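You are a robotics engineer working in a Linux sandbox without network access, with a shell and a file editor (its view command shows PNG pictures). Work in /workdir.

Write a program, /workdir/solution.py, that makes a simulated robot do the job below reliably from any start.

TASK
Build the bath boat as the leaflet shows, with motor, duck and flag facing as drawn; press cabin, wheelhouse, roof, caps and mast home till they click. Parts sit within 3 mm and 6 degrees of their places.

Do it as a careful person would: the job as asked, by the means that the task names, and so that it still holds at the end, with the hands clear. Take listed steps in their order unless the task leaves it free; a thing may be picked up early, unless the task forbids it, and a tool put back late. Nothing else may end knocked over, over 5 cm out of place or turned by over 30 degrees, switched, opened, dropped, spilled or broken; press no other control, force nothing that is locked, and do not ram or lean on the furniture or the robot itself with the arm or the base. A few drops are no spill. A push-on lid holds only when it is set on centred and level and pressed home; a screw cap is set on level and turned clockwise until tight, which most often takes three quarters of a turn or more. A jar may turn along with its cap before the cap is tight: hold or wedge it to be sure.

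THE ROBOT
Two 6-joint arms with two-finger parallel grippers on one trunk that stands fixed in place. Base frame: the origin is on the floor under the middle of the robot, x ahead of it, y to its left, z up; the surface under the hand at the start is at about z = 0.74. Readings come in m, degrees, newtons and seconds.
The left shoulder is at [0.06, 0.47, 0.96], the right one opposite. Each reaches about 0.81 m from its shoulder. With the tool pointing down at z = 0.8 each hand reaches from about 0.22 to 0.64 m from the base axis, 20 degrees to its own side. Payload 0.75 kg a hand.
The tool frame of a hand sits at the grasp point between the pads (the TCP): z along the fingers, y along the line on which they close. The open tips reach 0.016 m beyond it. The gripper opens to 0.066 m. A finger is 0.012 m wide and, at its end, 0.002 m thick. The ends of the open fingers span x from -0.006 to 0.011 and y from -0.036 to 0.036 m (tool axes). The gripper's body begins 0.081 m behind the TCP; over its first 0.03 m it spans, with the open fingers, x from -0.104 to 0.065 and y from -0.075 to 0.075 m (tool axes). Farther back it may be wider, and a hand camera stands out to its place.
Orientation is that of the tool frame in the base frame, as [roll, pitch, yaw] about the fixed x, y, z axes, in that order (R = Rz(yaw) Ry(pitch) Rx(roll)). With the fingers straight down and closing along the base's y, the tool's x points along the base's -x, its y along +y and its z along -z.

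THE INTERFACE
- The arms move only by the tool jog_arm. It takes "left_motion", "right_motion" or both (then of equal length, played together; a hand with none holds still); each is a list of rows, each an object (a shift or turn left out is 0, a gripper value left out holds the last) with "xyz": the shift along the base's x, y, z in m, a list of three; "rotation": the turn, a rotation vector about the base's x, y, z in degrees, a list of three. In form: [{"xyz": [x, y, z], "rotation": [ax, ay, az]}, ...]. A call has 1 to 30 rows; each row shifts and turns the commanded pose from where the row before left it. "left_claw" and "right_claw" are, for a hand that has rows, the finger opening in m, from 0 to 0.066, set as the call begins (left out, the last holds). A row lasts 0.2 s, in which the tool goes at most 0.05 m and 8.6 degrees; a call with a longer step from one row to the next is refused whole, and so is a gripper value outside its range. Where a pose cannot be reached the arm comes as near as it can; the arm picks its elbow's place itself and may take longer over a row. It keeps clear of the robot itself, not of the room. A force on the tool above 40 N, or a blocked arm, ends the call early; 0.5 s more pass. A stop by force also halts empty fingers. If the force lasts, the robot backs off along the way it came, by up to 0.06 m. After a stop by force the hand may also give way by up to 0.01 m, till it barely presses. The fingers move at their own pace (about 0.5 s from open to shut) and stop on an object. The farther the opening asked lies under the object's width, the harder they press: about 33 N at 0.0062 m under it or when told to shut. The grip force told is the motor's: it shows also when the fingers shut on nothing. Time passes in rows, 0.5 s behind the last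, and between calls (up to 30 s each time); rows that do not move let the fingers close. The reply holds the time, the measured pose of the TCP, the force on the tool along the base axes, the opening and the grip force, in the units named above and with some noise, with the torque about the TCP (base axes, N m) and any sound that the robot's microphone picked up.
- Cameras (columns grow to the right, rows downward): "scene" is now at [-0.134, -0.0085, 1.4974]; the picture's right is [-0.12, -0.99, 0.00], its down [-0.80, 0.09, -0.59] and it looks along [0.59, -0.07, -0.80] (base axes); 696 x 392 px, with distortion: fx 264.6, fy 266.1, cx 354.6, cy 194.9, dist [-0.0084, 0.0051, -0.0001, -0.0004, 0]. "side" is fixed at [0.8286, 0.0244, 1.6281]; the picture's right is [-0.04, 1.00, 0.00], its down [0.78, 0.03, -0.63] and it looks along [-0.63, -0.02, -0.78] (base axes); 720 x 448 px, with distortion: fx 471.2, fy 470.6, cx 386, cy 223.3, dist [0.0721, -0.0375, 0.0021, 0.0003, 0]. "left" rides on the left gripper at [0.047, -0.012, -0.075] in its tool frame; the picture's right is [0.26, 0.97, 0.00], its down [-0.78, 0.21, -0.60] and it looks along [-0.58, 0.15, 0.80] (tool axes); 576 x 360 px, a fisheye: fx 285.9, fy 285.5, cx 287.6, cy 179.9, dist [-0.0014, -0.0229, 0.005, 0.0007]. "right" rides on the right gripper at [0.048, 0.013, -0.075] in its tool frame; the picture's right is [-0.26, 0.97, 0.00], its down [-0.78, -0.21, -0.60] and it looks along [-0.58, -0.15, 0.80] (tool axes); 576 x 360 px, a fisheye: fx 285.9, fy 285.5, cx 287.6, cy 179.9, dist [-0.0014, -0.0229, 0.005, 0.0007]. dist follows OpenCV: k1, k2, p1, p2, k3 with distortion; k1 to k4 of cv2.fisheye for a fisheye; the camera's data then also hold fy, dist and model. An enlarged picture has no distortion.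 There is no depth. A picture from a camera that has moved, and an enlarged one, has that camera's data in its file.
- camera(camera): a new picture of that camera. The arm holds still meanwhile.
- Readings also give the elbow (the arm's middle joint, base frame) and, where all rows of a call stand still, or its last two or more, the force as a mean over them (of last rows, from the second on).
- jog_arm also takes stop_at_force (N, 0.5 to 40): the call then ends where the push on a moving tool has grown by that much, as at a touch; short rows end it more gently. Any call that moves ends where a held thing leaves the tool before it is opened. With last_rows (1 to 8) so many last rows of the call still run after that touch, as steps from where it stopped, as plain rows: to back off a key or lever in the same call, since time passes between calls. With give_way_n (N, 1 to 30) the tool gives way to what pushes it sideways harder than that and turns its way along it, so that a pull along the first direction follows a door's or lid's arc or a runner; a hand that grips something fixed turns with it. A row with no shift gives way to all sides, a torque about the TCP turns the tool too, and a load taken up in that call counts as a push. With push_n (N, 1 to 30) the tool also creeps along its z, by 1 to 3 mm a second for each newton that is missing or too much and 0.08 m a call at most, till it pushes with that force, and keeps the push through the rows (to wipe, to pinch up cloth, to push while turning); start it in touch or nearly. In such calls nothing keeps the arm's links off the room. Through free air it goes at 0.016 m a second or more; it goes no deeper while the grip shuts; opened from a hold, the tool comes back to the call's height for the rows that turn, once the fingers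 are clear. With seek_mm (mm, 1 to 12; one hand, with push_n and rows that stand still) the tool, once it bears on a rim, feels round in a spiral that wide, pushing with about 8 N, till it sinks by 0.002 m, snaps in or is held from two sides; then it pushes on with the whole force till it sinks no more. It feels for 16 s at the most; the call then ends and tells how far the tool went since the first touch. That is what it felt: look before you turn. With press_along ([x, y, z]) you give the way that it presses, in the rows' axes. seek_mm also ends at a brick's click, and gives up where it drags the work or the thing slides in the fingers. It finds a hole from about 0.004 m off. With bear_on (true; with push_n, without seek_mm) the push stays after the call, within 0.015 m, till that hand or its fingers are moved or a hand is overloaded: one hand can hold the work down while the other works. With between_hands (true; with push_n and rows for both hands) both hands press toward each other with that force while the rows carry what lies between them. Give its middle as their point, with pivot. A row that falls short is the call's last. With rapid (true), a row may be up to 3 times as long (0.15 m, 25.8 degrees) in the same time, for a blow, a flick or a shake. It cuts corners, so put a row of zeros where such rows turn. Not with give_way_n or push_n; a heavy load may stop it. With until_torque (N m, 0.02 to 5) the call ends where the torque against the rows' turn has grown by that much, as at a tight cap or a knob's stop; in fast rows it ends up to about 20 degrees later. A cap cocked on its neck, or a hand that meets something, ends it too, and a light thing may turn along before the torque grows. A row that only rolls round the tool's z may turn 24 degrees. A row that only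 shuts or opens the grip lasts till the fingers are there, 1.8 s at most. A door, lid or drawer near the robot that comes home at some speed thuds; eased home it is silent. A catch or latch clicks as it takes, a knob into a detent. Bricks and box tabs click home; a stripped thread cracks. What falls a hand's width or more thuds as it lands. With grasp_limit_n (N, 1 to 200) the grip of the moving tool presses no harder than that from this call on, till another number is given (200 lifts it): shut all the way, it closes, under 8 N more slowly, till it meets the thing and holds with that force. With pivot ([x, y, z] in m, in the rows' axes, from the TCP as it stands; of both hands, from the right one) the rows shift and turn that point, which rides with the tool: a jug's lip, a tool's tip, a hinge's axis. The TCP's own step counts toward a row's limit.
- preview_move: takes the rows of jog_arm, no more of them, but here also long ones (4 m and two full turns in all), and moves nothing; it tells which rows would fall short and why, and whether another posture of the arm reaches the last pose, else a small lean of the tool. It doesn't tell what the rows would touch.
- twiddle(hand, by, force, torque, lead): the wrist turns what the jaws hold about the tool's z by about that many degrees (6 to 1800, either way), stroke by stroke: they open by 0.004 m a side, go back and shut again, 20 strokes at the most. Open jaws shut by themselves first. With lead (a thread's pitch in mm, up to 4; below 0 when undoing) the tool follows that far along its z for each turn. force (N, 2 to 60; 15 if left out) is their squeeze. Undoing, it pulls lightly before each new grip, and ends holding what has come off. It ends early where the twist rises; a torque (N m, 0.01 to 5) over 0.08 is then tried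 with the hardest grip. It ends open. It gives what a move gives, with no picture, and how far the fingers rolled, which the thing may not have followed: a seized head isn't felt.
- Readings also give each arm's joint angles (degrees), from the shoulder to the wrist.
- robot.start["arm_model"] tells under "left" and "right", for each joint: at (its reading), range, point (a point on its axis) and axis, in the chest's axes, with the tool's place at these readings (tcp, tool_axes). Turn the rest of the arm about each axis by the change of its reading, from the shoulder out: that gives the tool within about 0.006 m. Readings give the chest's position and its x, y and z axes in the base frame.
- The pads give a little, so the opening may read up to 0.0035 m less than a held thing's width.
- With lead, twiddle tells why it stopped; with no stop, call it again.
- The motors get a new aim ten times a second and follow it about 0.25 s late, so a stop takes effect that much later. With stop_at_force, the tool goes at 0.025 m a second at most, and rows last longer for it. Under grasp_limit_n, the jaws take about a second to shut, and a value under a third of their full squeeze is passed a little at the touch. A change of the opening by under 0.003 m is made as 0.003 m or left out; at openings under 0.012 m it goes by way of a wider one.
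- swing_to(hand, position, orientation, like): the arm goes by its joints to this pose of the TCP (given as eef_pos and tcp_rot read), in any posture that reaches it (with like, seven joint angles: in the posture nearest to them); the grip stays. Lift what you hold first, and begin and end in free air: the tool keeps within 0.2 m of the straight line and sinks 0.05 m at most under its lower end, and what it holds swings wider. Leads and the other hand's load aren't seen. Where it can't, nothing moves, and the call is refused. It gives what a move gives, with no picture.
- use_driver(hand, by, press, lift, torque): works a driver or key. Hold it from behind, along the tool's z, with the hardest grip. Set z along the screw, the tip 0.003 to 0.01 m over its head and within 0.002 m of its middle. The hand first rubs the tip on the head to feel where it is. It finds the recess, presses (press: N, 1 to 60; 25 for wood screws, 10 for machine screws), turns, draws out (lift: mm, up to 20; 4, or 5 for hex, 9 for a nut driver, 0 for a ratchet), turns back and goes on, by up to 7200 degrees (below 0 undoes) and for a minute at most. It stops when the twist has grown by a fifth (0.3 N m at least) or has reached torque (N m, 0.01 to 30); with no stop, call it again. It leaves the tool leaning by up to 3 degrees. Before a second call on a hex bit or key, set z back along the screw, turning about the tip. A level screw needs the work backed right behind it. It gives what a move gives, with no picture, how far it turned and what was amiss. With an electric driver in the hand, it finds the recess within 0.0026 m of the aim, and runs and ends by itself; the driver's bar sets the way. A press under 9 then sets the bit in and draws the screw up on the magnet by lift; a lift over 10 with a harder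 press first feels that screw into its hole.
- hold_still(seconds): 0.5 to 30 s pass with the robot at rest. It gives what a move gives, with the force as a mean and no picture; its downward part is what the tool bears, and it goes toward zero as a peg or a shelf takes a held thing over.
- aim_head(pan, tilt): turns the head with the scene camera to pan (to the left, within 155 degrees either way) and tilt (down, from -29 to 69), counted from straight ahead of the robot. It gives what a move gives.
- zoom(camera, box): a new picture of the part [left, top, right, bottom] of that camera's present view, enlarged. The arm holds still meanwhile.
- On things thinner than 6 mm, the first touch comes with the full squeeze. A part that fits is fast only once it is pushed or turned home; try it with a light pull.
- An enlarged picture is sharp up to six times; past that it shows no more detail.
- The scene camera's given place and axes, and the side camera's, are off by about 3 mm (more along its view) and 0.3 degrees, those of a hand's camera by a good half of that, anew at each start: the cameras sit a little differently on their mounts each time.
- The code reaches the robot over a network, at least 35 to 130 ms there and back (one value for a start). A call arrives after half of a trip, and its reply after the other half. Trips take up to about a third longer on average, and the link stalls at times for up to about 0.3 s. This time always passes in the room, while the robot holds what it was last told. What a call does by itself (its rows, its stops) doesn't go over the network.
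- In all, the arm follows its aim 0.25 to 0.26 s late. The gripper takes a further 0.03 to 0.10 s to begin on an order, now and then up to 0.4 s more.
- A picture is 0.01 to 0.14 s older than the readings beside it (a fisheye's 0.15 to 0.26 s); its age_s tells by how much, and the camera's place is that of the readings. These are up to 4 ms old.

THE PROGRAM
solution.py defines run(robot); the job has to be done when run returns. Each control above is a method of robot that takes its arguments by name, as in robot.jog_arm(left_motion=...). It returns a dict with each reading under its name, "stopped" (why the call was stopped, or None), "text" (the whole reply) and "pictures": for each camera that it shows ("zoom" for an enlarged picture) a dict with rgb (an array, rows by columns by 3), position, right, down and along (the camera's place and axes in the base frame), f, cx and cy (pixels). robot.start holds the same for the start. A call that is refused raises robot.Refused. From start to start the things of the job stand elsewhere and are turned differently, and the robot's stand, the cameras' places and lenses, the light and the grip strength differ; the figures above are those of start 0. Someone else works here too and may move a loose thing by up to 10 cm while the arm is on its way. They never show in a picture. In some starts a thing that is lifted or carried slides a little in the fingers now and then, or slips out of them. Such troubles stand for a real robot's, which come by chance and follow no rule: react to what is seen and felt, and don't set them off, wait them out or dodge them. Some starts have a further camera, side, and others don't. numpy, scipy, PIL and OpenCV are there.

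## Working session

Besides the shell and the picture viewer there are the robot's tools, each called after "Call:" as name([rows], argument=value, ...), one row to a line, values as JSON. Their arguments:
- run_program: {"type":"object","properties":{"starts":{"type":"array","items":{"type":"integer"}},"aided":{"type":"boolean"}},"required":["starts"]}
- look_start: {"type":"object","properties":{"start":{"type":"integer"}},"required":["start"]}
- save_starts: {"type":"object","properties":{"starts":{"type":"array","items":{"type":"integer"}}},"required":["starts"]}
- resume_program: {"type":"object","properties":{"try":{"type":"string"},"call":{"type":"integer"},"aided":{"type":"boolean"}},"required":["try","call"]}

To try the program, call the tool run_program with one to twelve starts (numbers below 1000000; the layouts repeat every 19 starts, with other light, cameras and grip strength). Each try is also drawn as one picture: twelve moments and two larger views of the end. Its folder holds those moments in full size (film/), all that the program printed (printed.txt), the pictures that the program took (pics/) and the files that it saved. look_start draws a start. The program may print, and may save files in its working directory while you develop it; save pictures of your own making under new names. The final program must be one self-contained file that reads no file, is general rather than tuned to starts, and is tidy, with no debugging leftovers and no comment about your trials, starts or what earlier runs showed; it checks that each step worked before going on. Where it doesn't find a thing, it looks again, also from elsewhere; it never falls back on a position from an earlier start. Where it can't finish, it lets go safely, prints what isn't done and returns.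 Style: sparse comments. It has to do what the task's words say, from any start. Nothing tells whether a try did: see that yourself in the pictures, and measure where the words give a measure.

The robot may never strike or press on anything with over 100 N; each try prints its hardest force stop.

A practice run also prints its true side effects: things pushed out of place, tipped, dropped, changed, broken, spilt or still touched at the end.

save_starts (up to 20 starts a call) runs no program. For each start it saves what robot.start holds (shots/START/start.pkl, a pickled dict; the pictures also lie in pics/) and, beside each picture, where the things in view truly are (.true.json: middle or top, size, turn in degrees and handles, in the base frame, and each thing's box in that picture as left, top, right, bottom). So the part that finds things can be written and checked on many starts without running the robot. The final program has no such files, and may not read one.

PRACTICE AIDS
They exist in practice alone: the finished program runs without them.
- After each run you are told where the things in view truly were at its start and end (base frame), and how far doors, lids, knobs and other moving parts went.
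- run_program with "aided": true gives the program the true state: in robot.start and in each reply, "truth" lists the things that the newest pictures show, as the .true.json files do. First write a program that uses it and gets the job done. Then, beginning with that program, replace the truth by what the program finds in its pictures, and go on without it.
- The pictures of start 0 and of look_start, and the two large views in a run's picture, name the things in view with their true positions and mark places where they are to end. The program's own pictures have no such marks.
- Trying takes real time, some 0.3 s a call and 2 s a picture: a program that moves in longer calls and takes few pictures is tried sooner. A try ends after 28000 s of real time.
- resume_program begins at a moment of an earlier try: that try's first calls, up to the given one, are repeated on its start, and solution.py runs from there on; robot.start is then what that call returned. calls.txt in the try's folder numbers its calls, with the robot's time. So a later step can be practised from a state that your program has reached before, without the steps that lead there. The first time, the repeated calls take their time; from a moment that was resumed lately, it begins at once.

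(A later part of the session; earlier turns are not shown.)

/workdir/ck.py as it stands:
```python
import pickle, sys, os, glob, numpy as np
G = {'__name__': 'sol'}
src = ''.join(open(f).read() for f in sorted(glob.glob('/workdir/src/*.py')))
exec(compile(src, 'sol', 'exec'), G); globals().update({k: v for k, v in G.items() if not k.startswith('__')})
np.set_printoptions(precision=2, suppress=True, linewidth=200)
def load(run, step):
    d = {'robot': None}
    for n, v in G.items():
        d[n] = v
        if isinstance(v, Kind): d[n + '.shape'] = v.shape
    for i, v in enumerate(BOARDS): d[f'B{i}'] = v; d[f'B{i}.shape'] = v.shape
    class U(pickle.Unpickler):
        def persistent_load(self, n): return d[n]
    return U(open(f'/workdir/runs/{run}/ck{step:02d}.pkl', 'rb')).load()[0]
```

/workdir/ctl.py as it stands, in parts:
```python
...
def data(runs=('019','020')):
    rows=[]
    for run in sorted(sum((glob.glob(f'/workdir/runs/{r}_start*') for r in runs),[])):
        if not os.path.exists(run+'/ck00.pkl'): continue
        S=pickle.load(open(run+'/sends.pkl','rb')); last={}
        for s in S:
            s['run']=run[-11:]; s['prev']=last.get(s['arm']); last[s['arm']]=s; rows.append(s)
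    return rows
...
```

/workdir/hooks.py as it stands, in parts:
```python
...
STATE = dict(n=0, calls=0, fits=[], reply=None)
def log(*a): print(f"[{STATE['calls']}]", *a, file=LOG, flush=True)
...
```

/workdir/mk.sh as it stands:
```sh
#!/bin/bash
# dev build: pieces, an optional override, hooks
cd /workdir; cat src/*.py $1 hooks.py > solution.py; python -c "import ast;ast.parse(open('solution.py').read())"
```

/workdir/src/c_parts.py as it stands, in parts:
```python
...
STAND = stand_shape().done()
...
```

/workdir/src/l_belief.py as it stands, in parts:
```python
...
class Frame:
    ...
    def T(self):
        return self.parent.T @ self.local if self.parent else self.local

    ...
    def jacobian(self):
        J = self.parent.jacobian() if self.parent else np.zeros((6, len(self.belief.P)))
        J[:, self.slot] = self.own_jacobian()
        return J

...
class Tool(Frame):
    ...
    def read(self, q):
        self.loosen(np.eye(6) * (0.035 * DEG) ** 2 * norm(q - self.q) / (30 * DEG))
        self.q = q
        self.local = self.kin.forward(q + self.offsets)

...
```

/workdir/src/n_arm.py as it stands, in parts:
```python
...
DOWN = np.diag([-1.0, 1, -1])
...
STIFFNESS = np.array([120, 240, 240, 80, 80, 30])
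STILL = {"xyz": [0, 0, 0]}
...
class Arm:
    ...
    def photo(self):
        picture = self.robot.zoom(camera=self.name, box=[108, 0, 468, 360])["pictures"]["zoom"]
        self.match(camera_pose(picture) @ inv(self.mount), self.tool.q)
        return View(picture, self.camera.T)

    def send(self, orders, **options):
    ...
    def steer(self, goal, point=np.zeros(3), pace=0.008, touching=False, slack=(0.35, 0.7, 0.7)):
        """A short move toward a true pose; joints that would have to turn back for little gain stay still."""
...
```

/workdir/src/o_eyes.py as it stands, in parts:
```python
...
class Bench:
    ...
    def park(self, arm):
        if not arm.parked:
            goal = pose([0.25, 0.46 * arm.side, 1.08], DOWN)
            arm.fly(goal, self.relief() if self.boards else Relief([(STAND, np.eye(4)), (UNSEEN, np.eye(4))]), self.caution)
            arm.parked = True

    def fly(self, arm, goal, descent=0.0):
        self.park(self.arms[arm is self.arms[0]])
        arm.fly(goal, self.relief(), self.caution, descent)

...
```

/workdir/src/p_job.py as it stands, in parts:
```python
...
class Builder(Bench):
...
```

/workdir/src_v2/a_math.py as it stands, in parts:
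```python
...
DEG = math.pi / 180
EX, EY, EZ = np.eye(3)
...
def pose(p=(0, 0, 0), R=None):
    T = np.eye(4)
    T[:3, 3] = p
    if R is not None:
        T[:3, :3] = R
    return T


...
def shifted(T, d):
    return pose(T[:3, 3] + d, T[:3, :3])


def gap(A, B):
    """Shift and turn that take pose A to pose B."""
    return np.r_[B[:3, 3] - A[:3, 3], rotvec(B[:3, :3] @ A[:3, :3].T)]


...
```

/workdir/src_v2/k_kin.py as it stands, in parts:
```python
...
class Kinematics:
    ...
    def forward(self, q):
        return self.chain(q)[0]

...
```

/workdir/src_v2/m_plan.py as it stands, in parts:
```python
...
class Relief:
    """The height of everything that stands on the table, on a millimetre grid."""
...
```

```bash
cd /workdir && export OMP_NUM_THREADS=1 OPENBLAS_NUM_THREADS=1 && cat > ctl3.py <<'E'
from ctl import *
D=data(('020',))
b=load('020_start33',0)
run,arm,a,z=sys.argv[1],sys.argv[2],int(sys.argv[3]),int(sys.argv[4])
kin=b.arms[arm=='right'].kin
last=None
for s in D:
    if s['run']==run and s['arm']==arm and a<=s['call']<=z:
        o=s['orders'][-1] if len(s['orders']) else s['pre'][0]
        g=gap(kin.forward(s['q']),kin.forward(o))
        f=lambda v:' '.join(f'{x:5.2f}' for x in v)
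        print(s['call'],f"{len(s['orders']):2d}",'do',f((o-s['pre'][0])/DEG),'| dq',f((s['q']-s['pre'][1])/DEG),'| e',f((o-s['q'])/DEG),'| F',np.round(s['force'],1), 'T' if s['want'] and s['want'][1] else '')
E
python ctl3.py 020_start33 left 60 175
```

```text
89 12 do -24.42 62.01 -36.73 -1.56 -17.59 -25.63 | dq -25.01 59.36 -33.06 -1.01 -18.97 -26.07 | e -0.41  1.50 -1.34  0.50  0.07 -0.51 | F [-11.5   6.   -0.6] 
90  5 do  0.45  8.37  5.79 -0.33 -13.57  1.41 | dq  0.34  7.80  5.60 -0.22 -13.44  1.15 | e -0.30  2.07 -1.14  0.39 -0.05 -0.25 | F [ 2.7 -1.3  3.9] 
92  3 do  0.13 -3.28 -1.13  0.35  1.98 -0.49 | dq  0.05 -0.24 -0.92  0.14  1.79  0.07 | e -0.16 -0.97 -1.36  0.55  0.15 -0.67 | F [-1.2  0.5 -6.9] 
93  3 do  0.69 -0.82  1.34 -1.61 -1.46  1.11 | dq  0.70 -0.70  0.42 -1.59 -1.09  0.80 | e -0.17 -1.08 -0.45  0.53 -0.22 -0.35 | F [12.  -6.  -3.5] 
94  3 do -0.24  3.34  0.70  0.35 -2.04  0.18 | dq -0.01  0.71  0.99  0.18 -2.13  0.25 | e -0.40  1.55 -0.74  0.70 -0.13 -0.42 | F [ 2.6 -0.6  4. ] 
96  4 do -0.48  0.62  0.00  1.08 -0.51 -1.50 | dq -0.31  0.79 -0.09  0.93 -0.51 -0.87 | e -0.51  1.46 -0.77  0.92 -0.04 -0.98 | F [0.7 0.3 4. ] 
97  0 do  0.00  0.00  0.00  0.00  0.00  0.00 | dq -0.09  0.06  0.03  0.14 -0.15 -0.25 | e -0.42  1.40 -0.81  0.78  0.11 -0.74 | F [0.6 0.  3.7] 
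98  4 do  0.00  1.26  0.00  0.00 -0.57  0.09 | dq -0.02  1.11  0.16  0.06 -0.77  0.01 | e -0.40  1.55 -0.96  0.72  0.31 -0.66 | F [ 2.1 -1.   3.7] 
100  4 do  0.32  0.63  1.09 -0.88 -1.64  0.77 | dq  0.08  0.71  0.91 -0.40 -1.30  0.51 | e -0.13  1.47 -0.78  0.31  0.01 -0.37 | F [ 2.6 -1.4  3.7] 
101  2 do  0.13  0.00  0.00 -0.32 -0.40  0.26 | dq  0.10 -0.01  0.14 -0.28 -0.58  0.17 | e -0.11  1.48 -0.93  0.27  0.19 -0.28 | F [ 2.2 -1.2  3.5] 
102  4 do -0.01  0.93  0.00 -0.02 -0.73  0.15 | dq  0.22  0.81  0.14 -0.45 -0.88  0.62 | e -0.34  1.59 -1.06  0.69  0.33 -0.75 | F [ 2.6 -1.2  4.1] 
103  5 do  0.00  0.65  0.00 -0.21 -0.46  0.00 | dq -0.02  0.51  0.14 -0.04 -0.66 -0.05 | e -0.31  1.73 -1.21  0.53  0.54 -0.69 | F [ 2.5 -0.9  4. ] 
104  0 do  0.00  0.00  0.00  0.00  0.00  0.00 | dq -0.01  0.05  0.01  0.05  0.07 -0.14 | e -0.30  1.69 -1.21  0.48  0.46 -0.55 | F [-0.9  1.2  4.7] 
105  4 do  0.00  0.00 -1.36  0.38  2.30 -0.46 | dq  0.02  0.01 -0.51  0.01  1.93 -0.06 | e -0.32  1.67 -2.06  0.86  0.83 -0.95 | F [-11.3   5.3   2.2] 
106  5 do  0.00 -4.19  0.07  0.07  0.91 -0.14 | dq  0.04 -1.30 -0.75  0.40  1.72 -0.40 | e -0.36 -1.22 -1.24  0.53  0.02 -0.69 | F [-1.2  0.5 -6.8] 
107  5 do  0.16 -6.85 -3.59  0.32 10.30 -0.72 | dq  0.02 -7.04 -3.39  0.25  9.90 -0.99 | e -0.21 -1.03 -1.44  0.60  0.42 -0.43 | F [-0.3  0.6 -6.7] 
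108 12 do -38.79 13.48 -20.82  3.42  2.01 -112.75 | dq -39.43 12.27 -22.29  5.34  3.56 -114.16 | e  0.43  0.19  0.03 -1.33 -1.13  0.98 | F [-7.3 15.8 -1.4] 
109  4 do  0.73  1.74  4.54 -1.88 -6.61  1.50 | dq  0.52  1.55  3.79 -1.61 -6.05  1.07 | e  0.63  0.38  0.79 -1.59 -1.69  1.41 | F [ 1.4 -3.4  3.9] 
111  5 do  0.12  0.00  1.88  0.55 -2.34 -0.76 | dq  0.05 -0.11  2.41  0.30 -2.65 -0.41 | e  0.54  0.35  0.60 -1.32 -1.59  0.94 | F [ 1.6 -4.   3.3] 
112  3 do -0.00  0.81  0.00  0.00 -0.38 -0.13 | dq  0.04  0.38  0.50 -0.07 -0.95 -0.04 | e  0.50  0.78  0.10 -1.25 -1.02  0.85 | F [ 1.2 -2.8  4.1] 
114  3 do -0.08  0.33  0.83 -0.00 -0.83 -0.19 | dq -0.19  0.46  0.57 -0.01 -0.54 -0.58 | e  0.48  0.56  0.58 -1.31 -1.46  1.13 | F [ 1.7 -2.8  3.8] 
115  4 do -0.02  0.00  0.72 -0.01 -1.03  0.48 | dq  0.01  0.11  1.11  0.13 -1.07  0.16 | e  0.45  0.44  0.19 -1.45 -1.42  1.45 | F [ 2.6 -4.6  2.9] 
117  3 do  0.21  0.00 -0.22 -0.82 -0.22  0.45 | dq -0.06 -0.13  0.38 -0.59 -0.75  0.43 | e  0.51  0.43 -0.14 -1.65 -1.05  1.28 | F [ 0.5 -2.4  2.3] 
118  6 do  0.00  0.82  0.00  0.01 -0.69 -0.47 | dq  0.02  0.49  0.04 -0.17 -0.27 -0.19 | e  0.49  0.76 -0.18 -1.46 -1.47  1.00 | F [-3.4  5.8  3. ] T
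119  6 do  0.00  0.90  0.00  0.25 -0.84  0.04 | dq  0.03  1.06 -0.10  0.12 -0.66 -0.00 | e  0.46  0.60 -0.07 -1.34 -1.66  1.05 | F [-4.6  8.3  2.7] T
120  3 do -0.10  0.40  0.00  0.19 -0.65 -0.10 | dq -0.04  0.24 -0.03  0.39 -0.90 -0.14 | e  0.40  0.76 -0.05 -1.54 -1.41  1.09 | F [-0.6  2.3  3.2] T
121  4 do  0.06 -0.16  0.44 -0.37 -0.33  0.33 | dq  0.02  0.02  0.23  0.04 -0.68 -0.01 | e  0.44  0.58  0.15 -1.96 -1.06  1.43 | F [ 4.7 -8.4  6.6] T
122  0 do  0.00  0.00  0.00  0.00  0.00  0.00 | dq -0.01  0.05  0.19 -0.19  0.03 -0.01 | e  0.45  0.53 -0.03 -1.77 -1.09  1.45 | F [ 2.6 -4.6  3. ] 
123  5 do  0.01  0.00 -2.03  0.00  2.60 -0.01 | dq -0.00 -0.08 -1.48 -0.08  2.40  0.05 | e  0.46  0.60 -0.58 -1.69 -0.89  1.39 | F [-7.2 14.3  1.4] 
124  6 do  0.00 -4.48  0.00  0.00  2.07  0.00 | dq -0.02 -1.90 -0.54 -0.04  2.22 -0.03 | e  0.48 -1.98 -0.04 -1.65 -1.05  1.42 | F [ 4.  -8.3 -5.3] 
125  0 do  0.00  0.00  0.00  0.00  0.00  0.00 | dq  0.06 -0.40  0.31 -0.05 -0.26  0.07 | e  0.42 -1.58 -0.35 -1.60 -0.79  1.35 | F [  7.3 -14.8  -3.6] 
127  4 do  0.43 -3.32 -2.53 -0.06  5.34  0.16 | dq  0.09 -2.85 -2.62 -0.17  5.57  0.24 | e  0.59 -2.17  0.03 -1.50 -1.21  1.16 | F [-0.8  0.8 -5.8] 
128 25 do 30.79 -11.20 31.81 32.92  8.27 181.14 | dq 31.69 -11.64 30.19 29.86  8.86 183.78 | e -0.32 -1.72  1.65  1.56 -1.80 -1.49 | F [10.6 -6.7 -4.8] 
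129  5 do -1.02 10.14  0.50  3.68 -7.96 -7.27 | dq -0.63  7.08  2.20  3.38 -8.44 -6.88 | e -0.70  1.34 -0.05  1.86 -1.31 -1.88 | F [-2.8  2.1  3.7] 
131  4 do -0.14  1.76 -0.53  0.80  0.00 -0.66 | dq -0.32  2.18 -0.72  0.84 -0.03 -0.41 | e -0.68  1.28 -0.41  1.74 -0.99 -2.10 | F [-8.6  5.9  4.1] 
132  0 do  0.00  0.00  0.00  0.00  0.00  0.00 | dq -0.10  0.10 -0.04  0.16 -0.02 -0.48 | e -0.58  1.18 -0.37  1.58 -0.97 -1.61 | F [-7.6  5.6  3.9] 
133  4 do  0.00  1.14  0.03  0.37 -1.93 -1.17 | dq -0.00  1.12 -0.11  0.36 -1.54 -0.91 | e -0.57  1.20 -0.23  1.60 -1.36 -1.87 | F [-6.2  3.8  3.9] 
135  4 do -0.16  1.01 -0.01  0.00 -0.72 -0.52 | dq -0.28  1.14 -0.58 -0.08 -0.78 -0.52 | e -0.61  1.37 -0.12  1.62 -1.12 -1.82 | F [-2.4  2.1  4.2] 
136  3 do  0.00  0.32  0.00  0.12  0.98  0.00 | dq -0.02  0.46 -0.09 -0.07  0.88  0.01 | e -0.58  1.23 -0.03  1.81 -1.02 -1.83 | F [-5.8  4.1  3.5] 
137  3 do  0.00  0.00  0.00  0.20 -0.60  0.00 | dq  0.01  0.12 -0.01 -0.01 -0.32  0.35 | e -0.59  1.11 -0.02  2.02 -1.30 -2.18 | F [-5.   2.5  3.9] 
138  4 do  0.00  1.12  0.00  0.30 -0.84 -0.69 | dq -0.01  0.84  0.04  0.40 -1.21 -0.86 | e -0.58  1.39 -0.06  1.92 -0.94 -2.00 | F [-0.2  0.1  3.8] 
139  4 do  0.00  0.73  0.00  0.05 -0.29 -0.51 | dq -0.04  0.91  0.01  0.21 -0.39 -0.58 | e -0.54  1.20 -0.07  1.77 -0.84 -1.94 | F [ 0.3 -0.8  2.7] 
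140  3 do  0.00  0.00 -0.27 -0.34  0.82  0.00 | dq  0.03 -0.01 -0.11 -0.25  1.08  0.05 | e -0.57  1.21 -0.23  1.67 -1.10 -1.98 | F [-9.   6.1  4. ] 
141  3 do  0.00  0.00 -0.10  0.00 -0.99  0.04 | dq -0.02  0.06 -0.11  0.07 -0.72 -0.03 | e -0.56  1.16 -0.22  1.60 -1.37 -1.91 | F [-2.6  2.   3.2] 
142  0 do  0.00  0.00  0.00  0.00  0.00  0.00 | dq  0.01  0.03 -0.07 -0.08 -0.04 -0.10 | e -0.57  1.13 -0.15  1.68 -1.33 -1.81 | F [-1.5  1.2  4.7] 
143  4 do -0.22  0.00 -0.73  0.00  2.06  0.48 | dq -0.11  0.05 -0.25  0.01  1.46  0.05 | e -0.68  1.08 -0.64  1.67 -0.72 -1.38 | F [-7.9  5.3  2.5] 
144  5 do  0.01 -4.18  0.06 -0.51  1.56  1.29 | dq -0.14 -1.91 -0.50 -0.52  2.00  1.57 | e -0.53 -1.18 -0.07  1.69 -1.17 -1.65 | F [ 1.6 -0.7 -7.4] 
145  5 do  0.10 -8.97 -0.10 -1.20  7.44  5.10 | dq  0.10 -8.49 -0.22 -1.00  7.11  5.01 | e -0.53 -1.66  0.06  1.49 -0.85 -1.56 | F [-1.6  0.9 -7.3] 
146 16 do 12.68 19.35 -29.82 -69.51 18.72 95.08 | dq 11.93 17.85 -30.66 -67.55 20.36 92.14 | e  0.22 -0.16  0.89 -0.47 -2.49  1.38 | F [-14.    4.7   1.8] 
147  4 do  0.39  3.27  0.58 -1.20 -4.75  4.66 | dq  0.51  3.60  0.14 -1.08 -4.16  4.90 | e  0.10 -0.49  1.34 -0.59 -3.08  1.14 | F [-13.    4.9   3. ] 
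149  5 do -0.01  1.28  0.34  0.00 -0.79  0.58 | dq -0.20  1.11 -0.15 -0.09 -1.13  0.42 | e  0.02 -0.15  1.41 -0.57 -2.58  0.96 | F [-1.5  1.2  2.7] 
150  4 do  0.01  1.26  0.00  0.22  0.52  0.43 | dq -0.01  1.18  0.10  0.20  0.18  0.08 | e  0.04 -0.07  1.30 -0.55 -2.24  1.31 | F [-5.3  2.   2.3] 
152  5 do  0.17 -0.17  2.93 -0.54 -3.13  1.52 | dq -0.17  0.31  1.99 -0.25 -2.20  1.01 | e  0.13 -0.40  1.83 -0.92 -3.13  1.48 | F [ 4.  -0.1  3.8] T
153  0 do  0.00  0.00  0.00  0.00  0.00  0.00 | dq  0.00  0.01  0.18 -0.21 -0.33  0.05 | e  0.13 -0.41  1.66 -0.71 -2.79  1.43 | F [ 4.8 -1.5  1.7] 
154  5 do  0.00 -0.00 -1.62 -0.27  2.00 -0.73 | dq  0.02 -0.06 -0.46 -0.25  1.26 -0.16 | e  0.11 -0.35  0.49 -0.73 -2.06  0.86 | F [-12.2   3.8   2.3] 
155  6 do  0.00 -4.63  0.08  0.00  2.31 -1.55 | dq -0.00 -2.16 -0.51 -0.16  2.59 -1.65 | e  0.12 -2.83  1.08 -0.58 -2.34  0.97 | F [-1.2  0.2 -6.2] 
156  0 do  0.00  0.00  0.00  0.00  0.00  0.00 | dq  0.01 -0.11 -0.09 -0.04  0.13  0.01 | e  0.11 -2.72  1.17 -0.54 -2.47  0.95 | F [ 0.3 -0.5 -6. ] 
158  4 do  0.55 -5.84  0.24 -0.55  4.51 -2.92 | dq  0.24 -5.56 -0.35 -0.59  4.77 -3.49 | e  0.13 -2.87  1.38 -0.63 -2.65  1.18 | F [-1.2  0.1 -6. ] 
159 28 do -15.61 -22.70 27.13 36.92 -41.01 -215.60 | dq -15.50 -24.72 28.78 36.94 -43.42 -214.86 | e  0.02 -0.85 -0.28 -0.65 -0.24  0.44 | F [11.7 -7.7 -2.5] 
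160  4 do  0.05  7.29 -0.34 -0.45 -2.86 -0.61 | dq -0.02  4.86  0.17 -0.34 -3.26 -0.74 | e  0.09  1.58 -0.79 -0.76  0.16  0.56 | F [-1.1  1.1  2.9] 
162  3 do -0.08  1.13 -0.26  0.07 -1.19 -0.16 | dq -0.05  1.01  0.28 -0.03 -1.00 -0.00 | e  0.03  1.53 -0.94 -0.75 -0.26  0.45 | F [-4.4  3.3  3.3] 
163  0 do  0.00  0.00  0.00  0.00  0.00  0.00 | dq  0.02  0.11 -0.04 -0.11  0.05  0.09 | e  0.01  1.42 -0.90 -0.64 -0.30  0.36 | F [-6.   4.3  2.7] 
164  3 do  0.00  1.20  0.00  0.00 -1.34  0.10 | dq -0.05  1.17  0.03  0.18 -1.62 -0.25 | e  0.06  1.45 -0.92 -0.82 -0.02  0.72 | F [-3.   2.5  3.5] 
166  3 do -0.07  0.73  0.53  0.08 -1.08  0.00 | dq -0.15  0.43  0.68  0.03 -1.53 -0.18 | e  0.11  1.61 -0.73 -0.80  0.21  0.85 | F [ 1.6 -0.6  3.8] 
167  3 do  0.00  0.06  0.23  0.36  0.00 -0.00 | dq  0.01  0.09  0.17  0.34  0.20  0.09 | e  0.10  1.59 -0.67 -0.78  0.01  0.76 | F [-0.3  0.7  2.9] 
168  3 do  0.00  0.00 -0.01 -0.47  0.09 -0.22 | dq -0.05  0.00  0.11 -0.38 -0.07 -0.01 | e  0.15  1.58 -0.79 -0.86  0.17  0.54 | F [ 2.4 -1.6  3.2] 
169  5 do  0.00  1.12  0.00  0.45 -0.95 -0.12 | dq -0.00  1.11  0.27  0.02 -1.18  0.19 | e  0.15  1.59 -1.07 -0.44  0.41  0.24 | F [-1.8  1.4  3.5] 
170  3 do  0.00  0.51  0.00  0.18 -0.64 -0.24 | dq  0.04  0.39 -0.09  0.17 -0.12 -0.07 | e  0.11  1.71 -0.98 -0.43 -0.11  0.07 | F [-1.1  1.3  3.8] 
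171  2 do -0.03  0.15  0.00 -0.01 -0.29 -0.16 | dq -0.01  0.26 -0.05  0.02 -0.21 -0.33 | e  0.09  1.60 -0.93 -0.46 -0.20  0.24 | F [-2.9  1.9  3.5] 
172  0 do  0.00  0.00  0.00  0.00  0.00  0.00 | dq -0.04  0.06 -0.06  0.16  0.09 -0.14 | e  0.13  1.54 -0.86 -0.62 -0.29  0.38 | F [-6.6  4.9  3.7] 
173  4 do  0.00  0.00 -1.66  0.00  2.50  0.00 | dq -0.05 -0.07 -0.78  0.17  1.65 -0.36 | e  0.18  1.62 -1.74 -0.78  0.56  0.75 | F [-9.6  7.1  1.1] 
174  5 do  0.00 -4.15  0.03  0.11  1.66  0.07 | dq  0.01 -1.38 -0.63  0.19  2.39 -0.11 | e  0.18 -1.15 -1.08 -0.87 -0.17  0.93 | F [-0.5  0.6 -7.9] 
175  4 do  0.16 -5.20 -2.24  0.14  7.33  0.06 | dq  0.03 -5.44 -1.84  0.04  6.97 -0.05 | e  0.31 -0.91 -1.47 -0.77  0.19  1.04 | F [-0.5  0.5 -7.4] 
```

```bash
cd /workdir && cat > exp/still.py <<'E'
def run(robot):
    b=Builder(robot); arm=b.arms[0]
    for a in b.arms: b.park(a)
    arm.fly(pose([.38,.2,.92],DOWN),Relief([(STAND,np.eye(4))]),0)
    arm.steer(shifted(arm.tool.T,-.01*EZ))
    f=lambda v:' '.join(f'{x:6.2f}' for x in v)
    q0=arm.tool.q
    def show(tag,r):
        arm.read(r)
        log(tag,r['time_s'],f((arm.tool.q-q0)/DEG),'|',f(r['left_contact_force']),'|',f(r['left_wrist_torque']),'|',r['left_joint angles'])
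    for k in range(8): show('hold',robot.hold_still(seconds=.5))
    for k in range(4): show('hold5',robot.hold_still(seconds=5))
    for k in range(10): show('still1',robot.jog_arm(left_motion=[STILL]))
    for k in range(8): show('still3',robot.jog_arm(left_motion=[STILL]*3))
    for k in range(5): show('still12',robot.jog_arm(left_motion=[STILL]*12))
    for k in range(6): show('other',robot.jog_arm(right_motion=[STILL]*3))
    for k in range(10): show('tiny',robot.jog_arm(left_motion=[{'xyz':[0,0,-.0002]}]))
    for k in range(8): show('saf',robot.jog_arm(left_motion=[STILL]*3,stop_at_force=30))
    log(robot.hold_still(seconds=.5)['text'])
E
./mk.sh exp/still.py
```

```text
(no output)
```

Call:
run_program(starts=[0])

```text
start 0: the program ran to its end; ended at 106 s after 67 calls; force stops 0; side effects: none; picture: runs/022_start0/film.png
truly, at the start (base frame, m): toy boat hull middle [0.431, -0.016, 0.763], turned 97.0 degrees; ballast weight middle [0.375, 0.171, 0.763], turned -109.0 degrees; clockwork motor middle [0.302, 0.204, 0.764], turned -26.0 degrees; paddle wheel middle [0.444, 0.457, 0.772], turned 146.0 degrees; upper deck middle [0.228, 0.321, 0.759], turned -91.0 degrees; duck captain middle [0.43, 0.297, 0.761], turned 144.0 degrees; boat funnel middle [0.369, -0.294, 0.766], turned -28.0 degrees; boat funnel middle [0.406, -0.494, 0.751], turned 168.0 degrees; toy life ring middle [0.248, -0.459, 0.753], turned 162.0 degrees; boat cabin middle [0.311, 0.308, 0.776], turned -81.0 degrees; wheelhouse middle [0.428, 0.199, 0.765], turned -44.0 degrees; wheelhouse roof middle [0.273, -0.228, 0.755], turned 166.0 degrees; funnel cap middle [0.417, -0.202, 0.751], turned -83.0 degrees; funnel cap middle [0.464, -0.303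, 0.754], turned 78.0 degrees; flag mast middle [0.361, -0.385, 0.754], turned 106.0 degrees; boat parts board middle [0.322, 0.273, 0.747], turned -91.0 degrees
truly, at the end (base frame, m): toy boat hull middle [0.431, -0.016, 0.763], turned 97.0 degrees; ballast weight middle [0.375, 0.171, 0.763], turned -109.0 degrees; clockwork motor middle [0.302, 0.204, 0.764], turned -26.0 degrees; paddle wheel middle [0.444, 0.457, 0.772], turned 146.0 degrees; upper deck middle [0.228, 0.321, 0.759], turned -91.0 degrees; duck captain middle [0.43, 0.297, 0.761], turned 144.0 degrees; boat funnel middle [0.369, -0.294, 0.766], turned -28.0 degrees; boat funnel middle [0.406, -0.494, 0.751], turned 168.0 degrees; toy life ring middle [0.248, -0.459, 0.753], turned 162.0 degrees; boat cabin middle [0.311, 0.308, 0.776], turned -81.0 degrees; wheelhouse middle [0.428, 0.199, 0.765], turned -44.0 degrees; wheelhouse roof middle [0.273, -0.228, 0.755], turned 166.0 degrees; funnel cap middle [0.417, -0.202, 0.751], turned -83.0 degrees; funnel cap middle [0.464, -0.303, 0.754], turned 78.0 degrees; flag mast middle [0.361, -0.385, 0.754], turned 106.0 degrees; boat parts board middle [0.322, 0.273, 0.747], turned -91.0 degrees
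done 0 calls 67 looks 0 real 85s cpu 1s
```

```bash
cd /workdir && sed -e 's/  */ /g' runs/022_start0/log.txt | cut -d'|' -f1-3 | tail -n 80
```

```text
[9] hold 19.4 -0.05 0.01 0.11 0.08 -0.06 -0.09 | 1.20 -1.20 3.30 | 0.16 0.18 0.04 
[10] hold 20.5 -0.02 0.05 0.11 0.01 -0.02 -0.02 | -1.70 0.80 3.40 | 0.01 0.04 -0.01 
[11] hold 21.5 -0.03 0.05 0.13 0.01 -0.04 -0.03 | -1.60 2.60 1.80 | 0.04 0.08 0.00 
[12] hold 22.6 -0.02 0.00 0.21 0.01 -0.07 -0.03 | -1.70 1.00 2.20 | 0.06 0.08 0.06 
[13] hold 23.7 -0.06 0.06 0.17 0.10 -0.02 -0.00 | -0.80 1.30 2.10 | 0.05 0.02 0.03 
[14] hold 24.8 -0.07 0.05 0.20 0.10 -0.04 -0.01 | -0.50 1.30 2.10 | 0.00 0.04 0.01 
[15] hold 25.9 -0.04 0.11 0.15 0.03 0.02 0.05 | -2.20 1.00 1.20 | -0.01 0.07 0.01 
[16] hold5 31.4 -0.08 0.17 0.18 0.11 -0.01 -0.02 | -1.00 2.30 2.60 | 0.00 0.03 0.02 
[17] hold5 37.0 -0.04 0.23 0.19 0.04 -0.00 0.04 | -0.90 0.90 1.10 | -0.01 0.01 0.03 
[18] hold5 42.6 -0.05 0.27 0.28 0.04 -0.13 0.03 | -1.80 1.70 1.80 | 0.00 0.05 -0.03 
[19] hold5 48.1 -0.07 0.38 0.20 0.05 -0.02 0.01 | -0.80 0.80 0.30 | 0.03 0.03 -0.03 
[20] still1 48.9 -0.07 0.38 0.20 0.05 -0.02 0.01 | -1.40 1.80 1.20 | 0.02 0.00 -0.01 
[21] still1 49.7 -0.07 0.38 0.20 0.05 -0.02 0.01 | -1.20 0.80 1.70 | 0.01 -0.02 -0.04 
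[22] still1 50.5 -0.07 0.38 0.21 0.05 -0.03 0.01 | -1.40 1.10 2.00 | 0.03 0.02 0.02 
[23] still1 51.3 -0.07 0.38 0.21 0.05 -0.03 0.01 | -1.00 1.50 1.30 | -0.02 0.03 0.01 
[24] still1 52.1 -0.08 0.36 0.22 0.05 -0.02 0.00 | -1.10 1.30 0.80 | 0.02 0.01 0.00 
[25] still1 52.9 -0.08 0.36 0.22 0.05 -0.02 0.00 | -1.30 0.30 0.70 | 0.02 0.05 0.00 
[26] still1 53.6 -0.08 0.37 0.23 0.05 -0.04 0.00 | -1.20 1.40 0.60 | -0.01 0.02 -0.01 
[27] still1 54.4 -0.08 0.37 0.23 0.05 -0.04 0.00 | -2.50 1.10 0.60 | 0.02 -0.03 0.00 
[28] still1 55.2 -0.08 0.38 0.24 0.05 -0.06 0.00 | -0.90 0.30 1.00 | -0.01 -0.03 -0.01 
[29] still1 56.0 -0.08 0.38 0.24 0.05 -0.06 0.00 | -2.60 1.40 0.80 | 0.04 0.02 -0.01 
[30] still3 57.2 -0.08 0.39 0.25 0.05 -0.08 0.00 | -1.00 1.70 1.60 | -0.01 0.01 0.00 
[31] still3 58.4 -0.08 0.39 0.25 0.05 -0.08 0.00 | -1.10 1.20 0.70 | 0.00 0.03 -0.01 
[32] still3 59.6 -0.08 0.40 0.26 0.05 -0.09 0.00 | -1.00 0.50 0.40 | 0.02 0.00 -0.01 
[33] still3 60.8 -0.08 0.40 0.26 0.05 -0.09 0.00 | -1.40 0.80 1.00 | 0.02 -0.01 -0.01 
[34] still3 62.0 -0.08 0.40 0.27 0.05 -0.11 0.00 | -1.30 0.70 0.20 | 0.00 0.00 0.01 
[35] still3 63.1 -0.08 0.40 0.27 0.05 -0.11 0.00 | -0.40 0.30 0.40 | -0.02 0.03 0.02 
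[36] still3 64.3 -0.06 0.41 0.28 0.05 -0.13 0.02 | -1.00 1.70 0.50 | -0.02 0.00 0.01 
[37] still3 65.5 -0.05 0.40 0.29 0.05 -0.13 0.03 | -0.30 0.40 0.40 | -0.01 0.01 -0.02 
[38] still12 68.5 -0.09 0.44 0.27 0.14 -0.09 -0.05 | -1.10 0.80 0.10 | 0.02 0.01 0.02 
[39] still12 71.5 -0.06 0.50 0.21 0.07 -0.00 0.01 | -1.10 0.50 0.50 | -0.01 0.00 0.00 
[40] still12 74.5 -0.06 0.50 0.22 0.07 -0.02 0.01 | -0.20 -0.50 0.50 | 0.01 -0.01 -0.02 
[41] still12 77.4 -0.06 0.51 0.23 0.07 -0.04 0.01 | -0.70 0.10 0.30 | 0.00 0.01 0.00 
[42] still12 80.4 -0.06 0.49 0.27 0.07 -0.05 0.02 | 0.30 0.10 0.40 | -0.05 0.01 0.00 
[43] other 81.6 -0.06 0.49 0.27 0.07 -0.05 0.02 | -1.60 0.50 1.50 | 0.00 0.01 -0.04 
[44] other 82.8 -0.06 0.49 0.27 0.07 -0.05 0.02 | -0.80 0.90 0.50 | 0.02 -0.01 0.01 
[45] other 84.0 -0.06 0.50 0.28 0.07 -0.07 0.02 | -0.80 0.10 1.00 | -0.01 0.00 0.02 
[46] other 85.2 -0.06 0.50 0.28 0.07 -0.07 0.02 | -0.50 0.90 -0.20 | -0.01 -0.03 0.00 
[47] other 86.4 -0.06 0.50 0.28 0.07 -0.07 0.02 | -0.40 0.70 0.70 | 0.02 -0.03 0.01 
[48] other 87.5 -0.06 0.50 0.28 0.07 -0.08 0.02 | -0.60 0.40 0.60 | 0.02 0.01 -0.02 
[49] tiny 88.3 -0.06 0.50 0.28 0.07 -0.08 0.02 | -0.40 0.60 0.00 | 0.02 0.05 0.05 
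[50] tiny 89.1 -0.06 0.50 0.28 0.07 -0.08 0.02 | 1.50 -1.90 1.90 | 0.10 0.12 0.02 
[51] tiny 89.9 -0.06 0.49 0.33 0.07 -0.11 0.02 | 3.60 -3.20 1.40 | 0.13 0.16 0.03 
[52] tiny 90.7 -0.05 0.49 0.36 0.07 -0.14 0.03 | 3.20 -3.20 1.90 | 0.16 0.16 0.03 
[53] tiny 91.5 -0.04 0.48 0.38 0.07 -0.16 0.04 | -0.70 0.80 1.40 | 0.08 0.12 0.00 
[54] tiny 92.2 -0.11 0.54 0.32 0.14 -0.23 -0.07 | 1.80 -1.80 1.80 | 0.16 0.20 0.00 
[55] tiny 93.0 -0.10 0.56 0.31 0.14 -0.24 -0.06 | 1.20 -1.50 2.60 | 0.06 0.09 -0.03 
[56] tiny 93.8 -0.11 0.54 0.33 0.14 -0.24 -0.07 | 0.00 -0.50 1.60 | 0.15 0.14 0.00 
[57] tiny 94.6 -0.10 0.54 0.35 0.14 -0.27 -0.06 | 0.00 -1.10 1.10 | 0.15 0.16 -0.01 
[58] tiny 95.4 -0.07 0.59 0.29 0.07 -0.18 0.00 | 0.50 0.20 1.90 | 0.12 0.15 -0.01 
[59] saf 96.6 -0.06 0.59 0.32 0.06 -0.21 -0.08 | 0.30 -0.50 1.90 | 0.11 0.15 -0.01 
[60] saf 97.8 -0.04 0.56 0.41 0.07 -0.26 -0.06 | -0.50 0.10 1.30 | 0.12 0.11 0.04 
[61] saf 99.0 -0.04 0.57 0.42 0.07 -0.28 -0.06 | -0.20 -0.40 1.40 | 0.13 0.10 0.01 
[62] saf 100.2 -0.03 0.56 0.43 0.07 -0.29 -0.05 | -0.40 0.80 1.30 | 0.09 0.12 0.01 
[63] saf 101.3 -0.03 0.57 0.44 0.07 -0.30 -0.05 | -0.70 0.10 0.80 | 0.09 0.12 0.00 
[64] saf 102.5 -0.03 0.57 0.45 0.07 -0.32 -0.05 | -0.60 -0.30 1.10 | 0.10 0.09 -0.02 
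[65] saf 103.7 -0.03 0.58 0.46 0.07 -0.34 -0.05 | -1.00 0.50 0.90 | 0.07 0.10 0.01 
[66] saf 104.9 -0.03 0.59 0.47 0.07 -0.35 -0.05 | 0.10 1.40 1.20 | 0.06 0.08 0.03 
[67] time_s: 106.0
left_eef_pos: [0.375, 0.2021, 0.9021]
left_tcp_rot: [179.3, -0.5, 179.7]
left_contact_force: [-0.5, -0.2, 1.6]
left_mean force: [-0.49, 0.12, 1.11]
left_wrist_torque: [0.06, 0.1, 0.01]
left_width: 0.0659
left_finger_force: 0.0
left_joint angles: [40.5, 17.1, 0.0, 98.0, -0.2, 65.7, 40.2]
left_elbow: [0.1699, 0.376, 1.2289]
right_eef_pos: [0.2489, -0.4613, 1.0925]
right_tcp_rot: [178.6, 0.9, 179.9]
right_contact_force: [1.3, -0.1, -0.5]
right_mean force: [1.05, 0.27, 0.43]
right_wrist_torque: [0.01, -0.02, -0.02]
right_width: 0.0659
right_finger_force: 0.0
right_joint angles: [1.2, -32.4, 0.0, 113.4, 1.4, 98.1, 1.4]
right_elbow: [-0.0501, -0.4719, 1.245]
chest position: [-0.0001, 0.0001, 0.9601]
chest axes: [[1.0, 0.0, 0.0], [0.0, 1.0, 0.0], [0.0, 0.0, 1.0]]
head pan, tilt: [-6.7, 53.6]
```

```bash
cd /workdir && cat > exp/still.py <<'E'
def run(robot):
    b=Builder(robot); arm=b.arms[0]
    for a in b.arms: b.park(a)
    arm.fly(pose([.38,.2,.98],DOWN),Relief([(STAND,np.eye(4))]),0)
    f=lambda v:' '.join(f'{x:6.2f}' for x in v)
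    def show(tag):
        r=STATE['reply']; raw=np.radians(np.delete(r['left_joint angles'],2))*arm.kin.signs
        q=arm.tool.q; F=np.r_[r['left_contact_force'],r['left_wrist_torque']]; tau=arm.kin.jacobian(q).T@F
        arm.photo()
        log(tag,'e',f((arm.order-q)/DEG),'| raw',f((arm.order-raw)/DEG),'| pho',f((arm.order-arm.tool.q)/DEG),'| tau',f(-tau/STIFFNESS/DEG))
    for k in range(12):
        arm.send([arm.order+np.array([.5,.6,.4,.5,-.8,.5])*DEG]); show('all')
    for k in range(10):
        arm.send([arm.order+np.array([0,.6,0,0,-.6,0])*DEG]); show('sh ')
    for k in range(10):
        arm.send([arm.order+np.array([0,0,-.3,0,0,0])*DEG]); show('el-')
    for k in range(10):
        arm.send([arm.order+np.array([-.1,0,0,0,0,0])*DEG]); show('wa-')
    for k in range(10):
        arm.send([arm.order+np.array([0,-.5,0,0,0,0])*DEG]); show('sh-')
E
./mk.sh exp/still.py
```

```text
(no output)
```

Call:
run_program(starts=[0])

```text
start 0: the program ran to its end; ended at 82 s after 110 calls; force stops 0; side effects: none; picture: runs/023_start0/film.png
truly, at the start (base frame, m): toy boat hull middle [0.431, -0.016, 0.763], turned 97.0 degrees; ballast weight middle [0.375, 0.171, 0.763], turned -109.0 degrees; clockwork motor middle [0.302, 0.204, 0.764], turned -26.0 degrees; paddle wheel middle [0.444, 0.457, 0.772], turned 146.0 degrees; upper deck middle [0.228, 0.321, 0.759], turned -91.0 degrees; duck captain middle [0.43, 0.297, 0.761], turned 144.0 degrees; boat funnel middle [0.369, -0.294, 0.766], turned -28.0 degrees; boat funnel middle [0.406, -0.494, 0.751], turned 168.0 degrees; toy life ring middle [0.248, -0.459, 0.753], turned 162.0 degrees; boat cabin middle [0.311, 0.308, 0.776], turned -81.0 degrees; wheelhouse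 middle [0.428, 0.199, 0.765], turned -44.0 degrees; wheelhouse roof middle [0.273, -0.228, 0.755], turned 166.0 degrees; funnel cap middle [0.417, -0.202, 0.751], turned -83.0 degrees; funnel cap middle [0.464, -0.303, 0.754], turned 78.0 degrees; flag mast middle [0.361, -0.385, 0.754], turned 106.0 degrees; boat parts board middle [0.322, 0.273, 0.747], turned -91.0 degrees
truly, at the end (base frame, m): toy boat hull middle [0.431, -0.016, 0.763], turned 97.0 degrees; ballast weight middle [0.375, 0.171, 0.763], turned -109.0 degrees; clockwork motor middle [0.302, 0.204, 0.764], turned -26.0 degrees; paddle wheel middle [0.444, 0.457, 0.772], turned 146.0 degrees; upper deck middle [0.228, 0.321, 0.759], turned -91.0 degrees; duck captain middle [0.43, 0.297, 0.761], turned 144.0 degrees; boat funnel middle [0.369, -0.294, 0.766], turned -28.0 degrees; boat funnel middle [0.406, -0.494, 0.751], turned 168.0 degrees; toy life ring middle [0.248, -0.459, 0.753], turned 162.0 degrees; boat cabin middle [0.311, 0.308, 0.776], turned -81.0 degrees; wheelhouse middle [0.428, 0.199, 0.765], turned -44.0 degrees; wheelhouse roof middle [0.273, -0.228, 0.755], turned 166.0 degrees; funnel cap middle [0.417, -0.202, 0.751], turned -83.0 degrees; funnel cap middle [0.464, -0.303, 0.754], turned 78.0 degrees; flag mast middle [0.361, -0.385, 0.754], turned 106.0 degrees; green plug middle [0.524, 0.307, 0.754], turned -90.0 degrees
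done 0 calls 110 looks 0 real 129s cpu 2s
```

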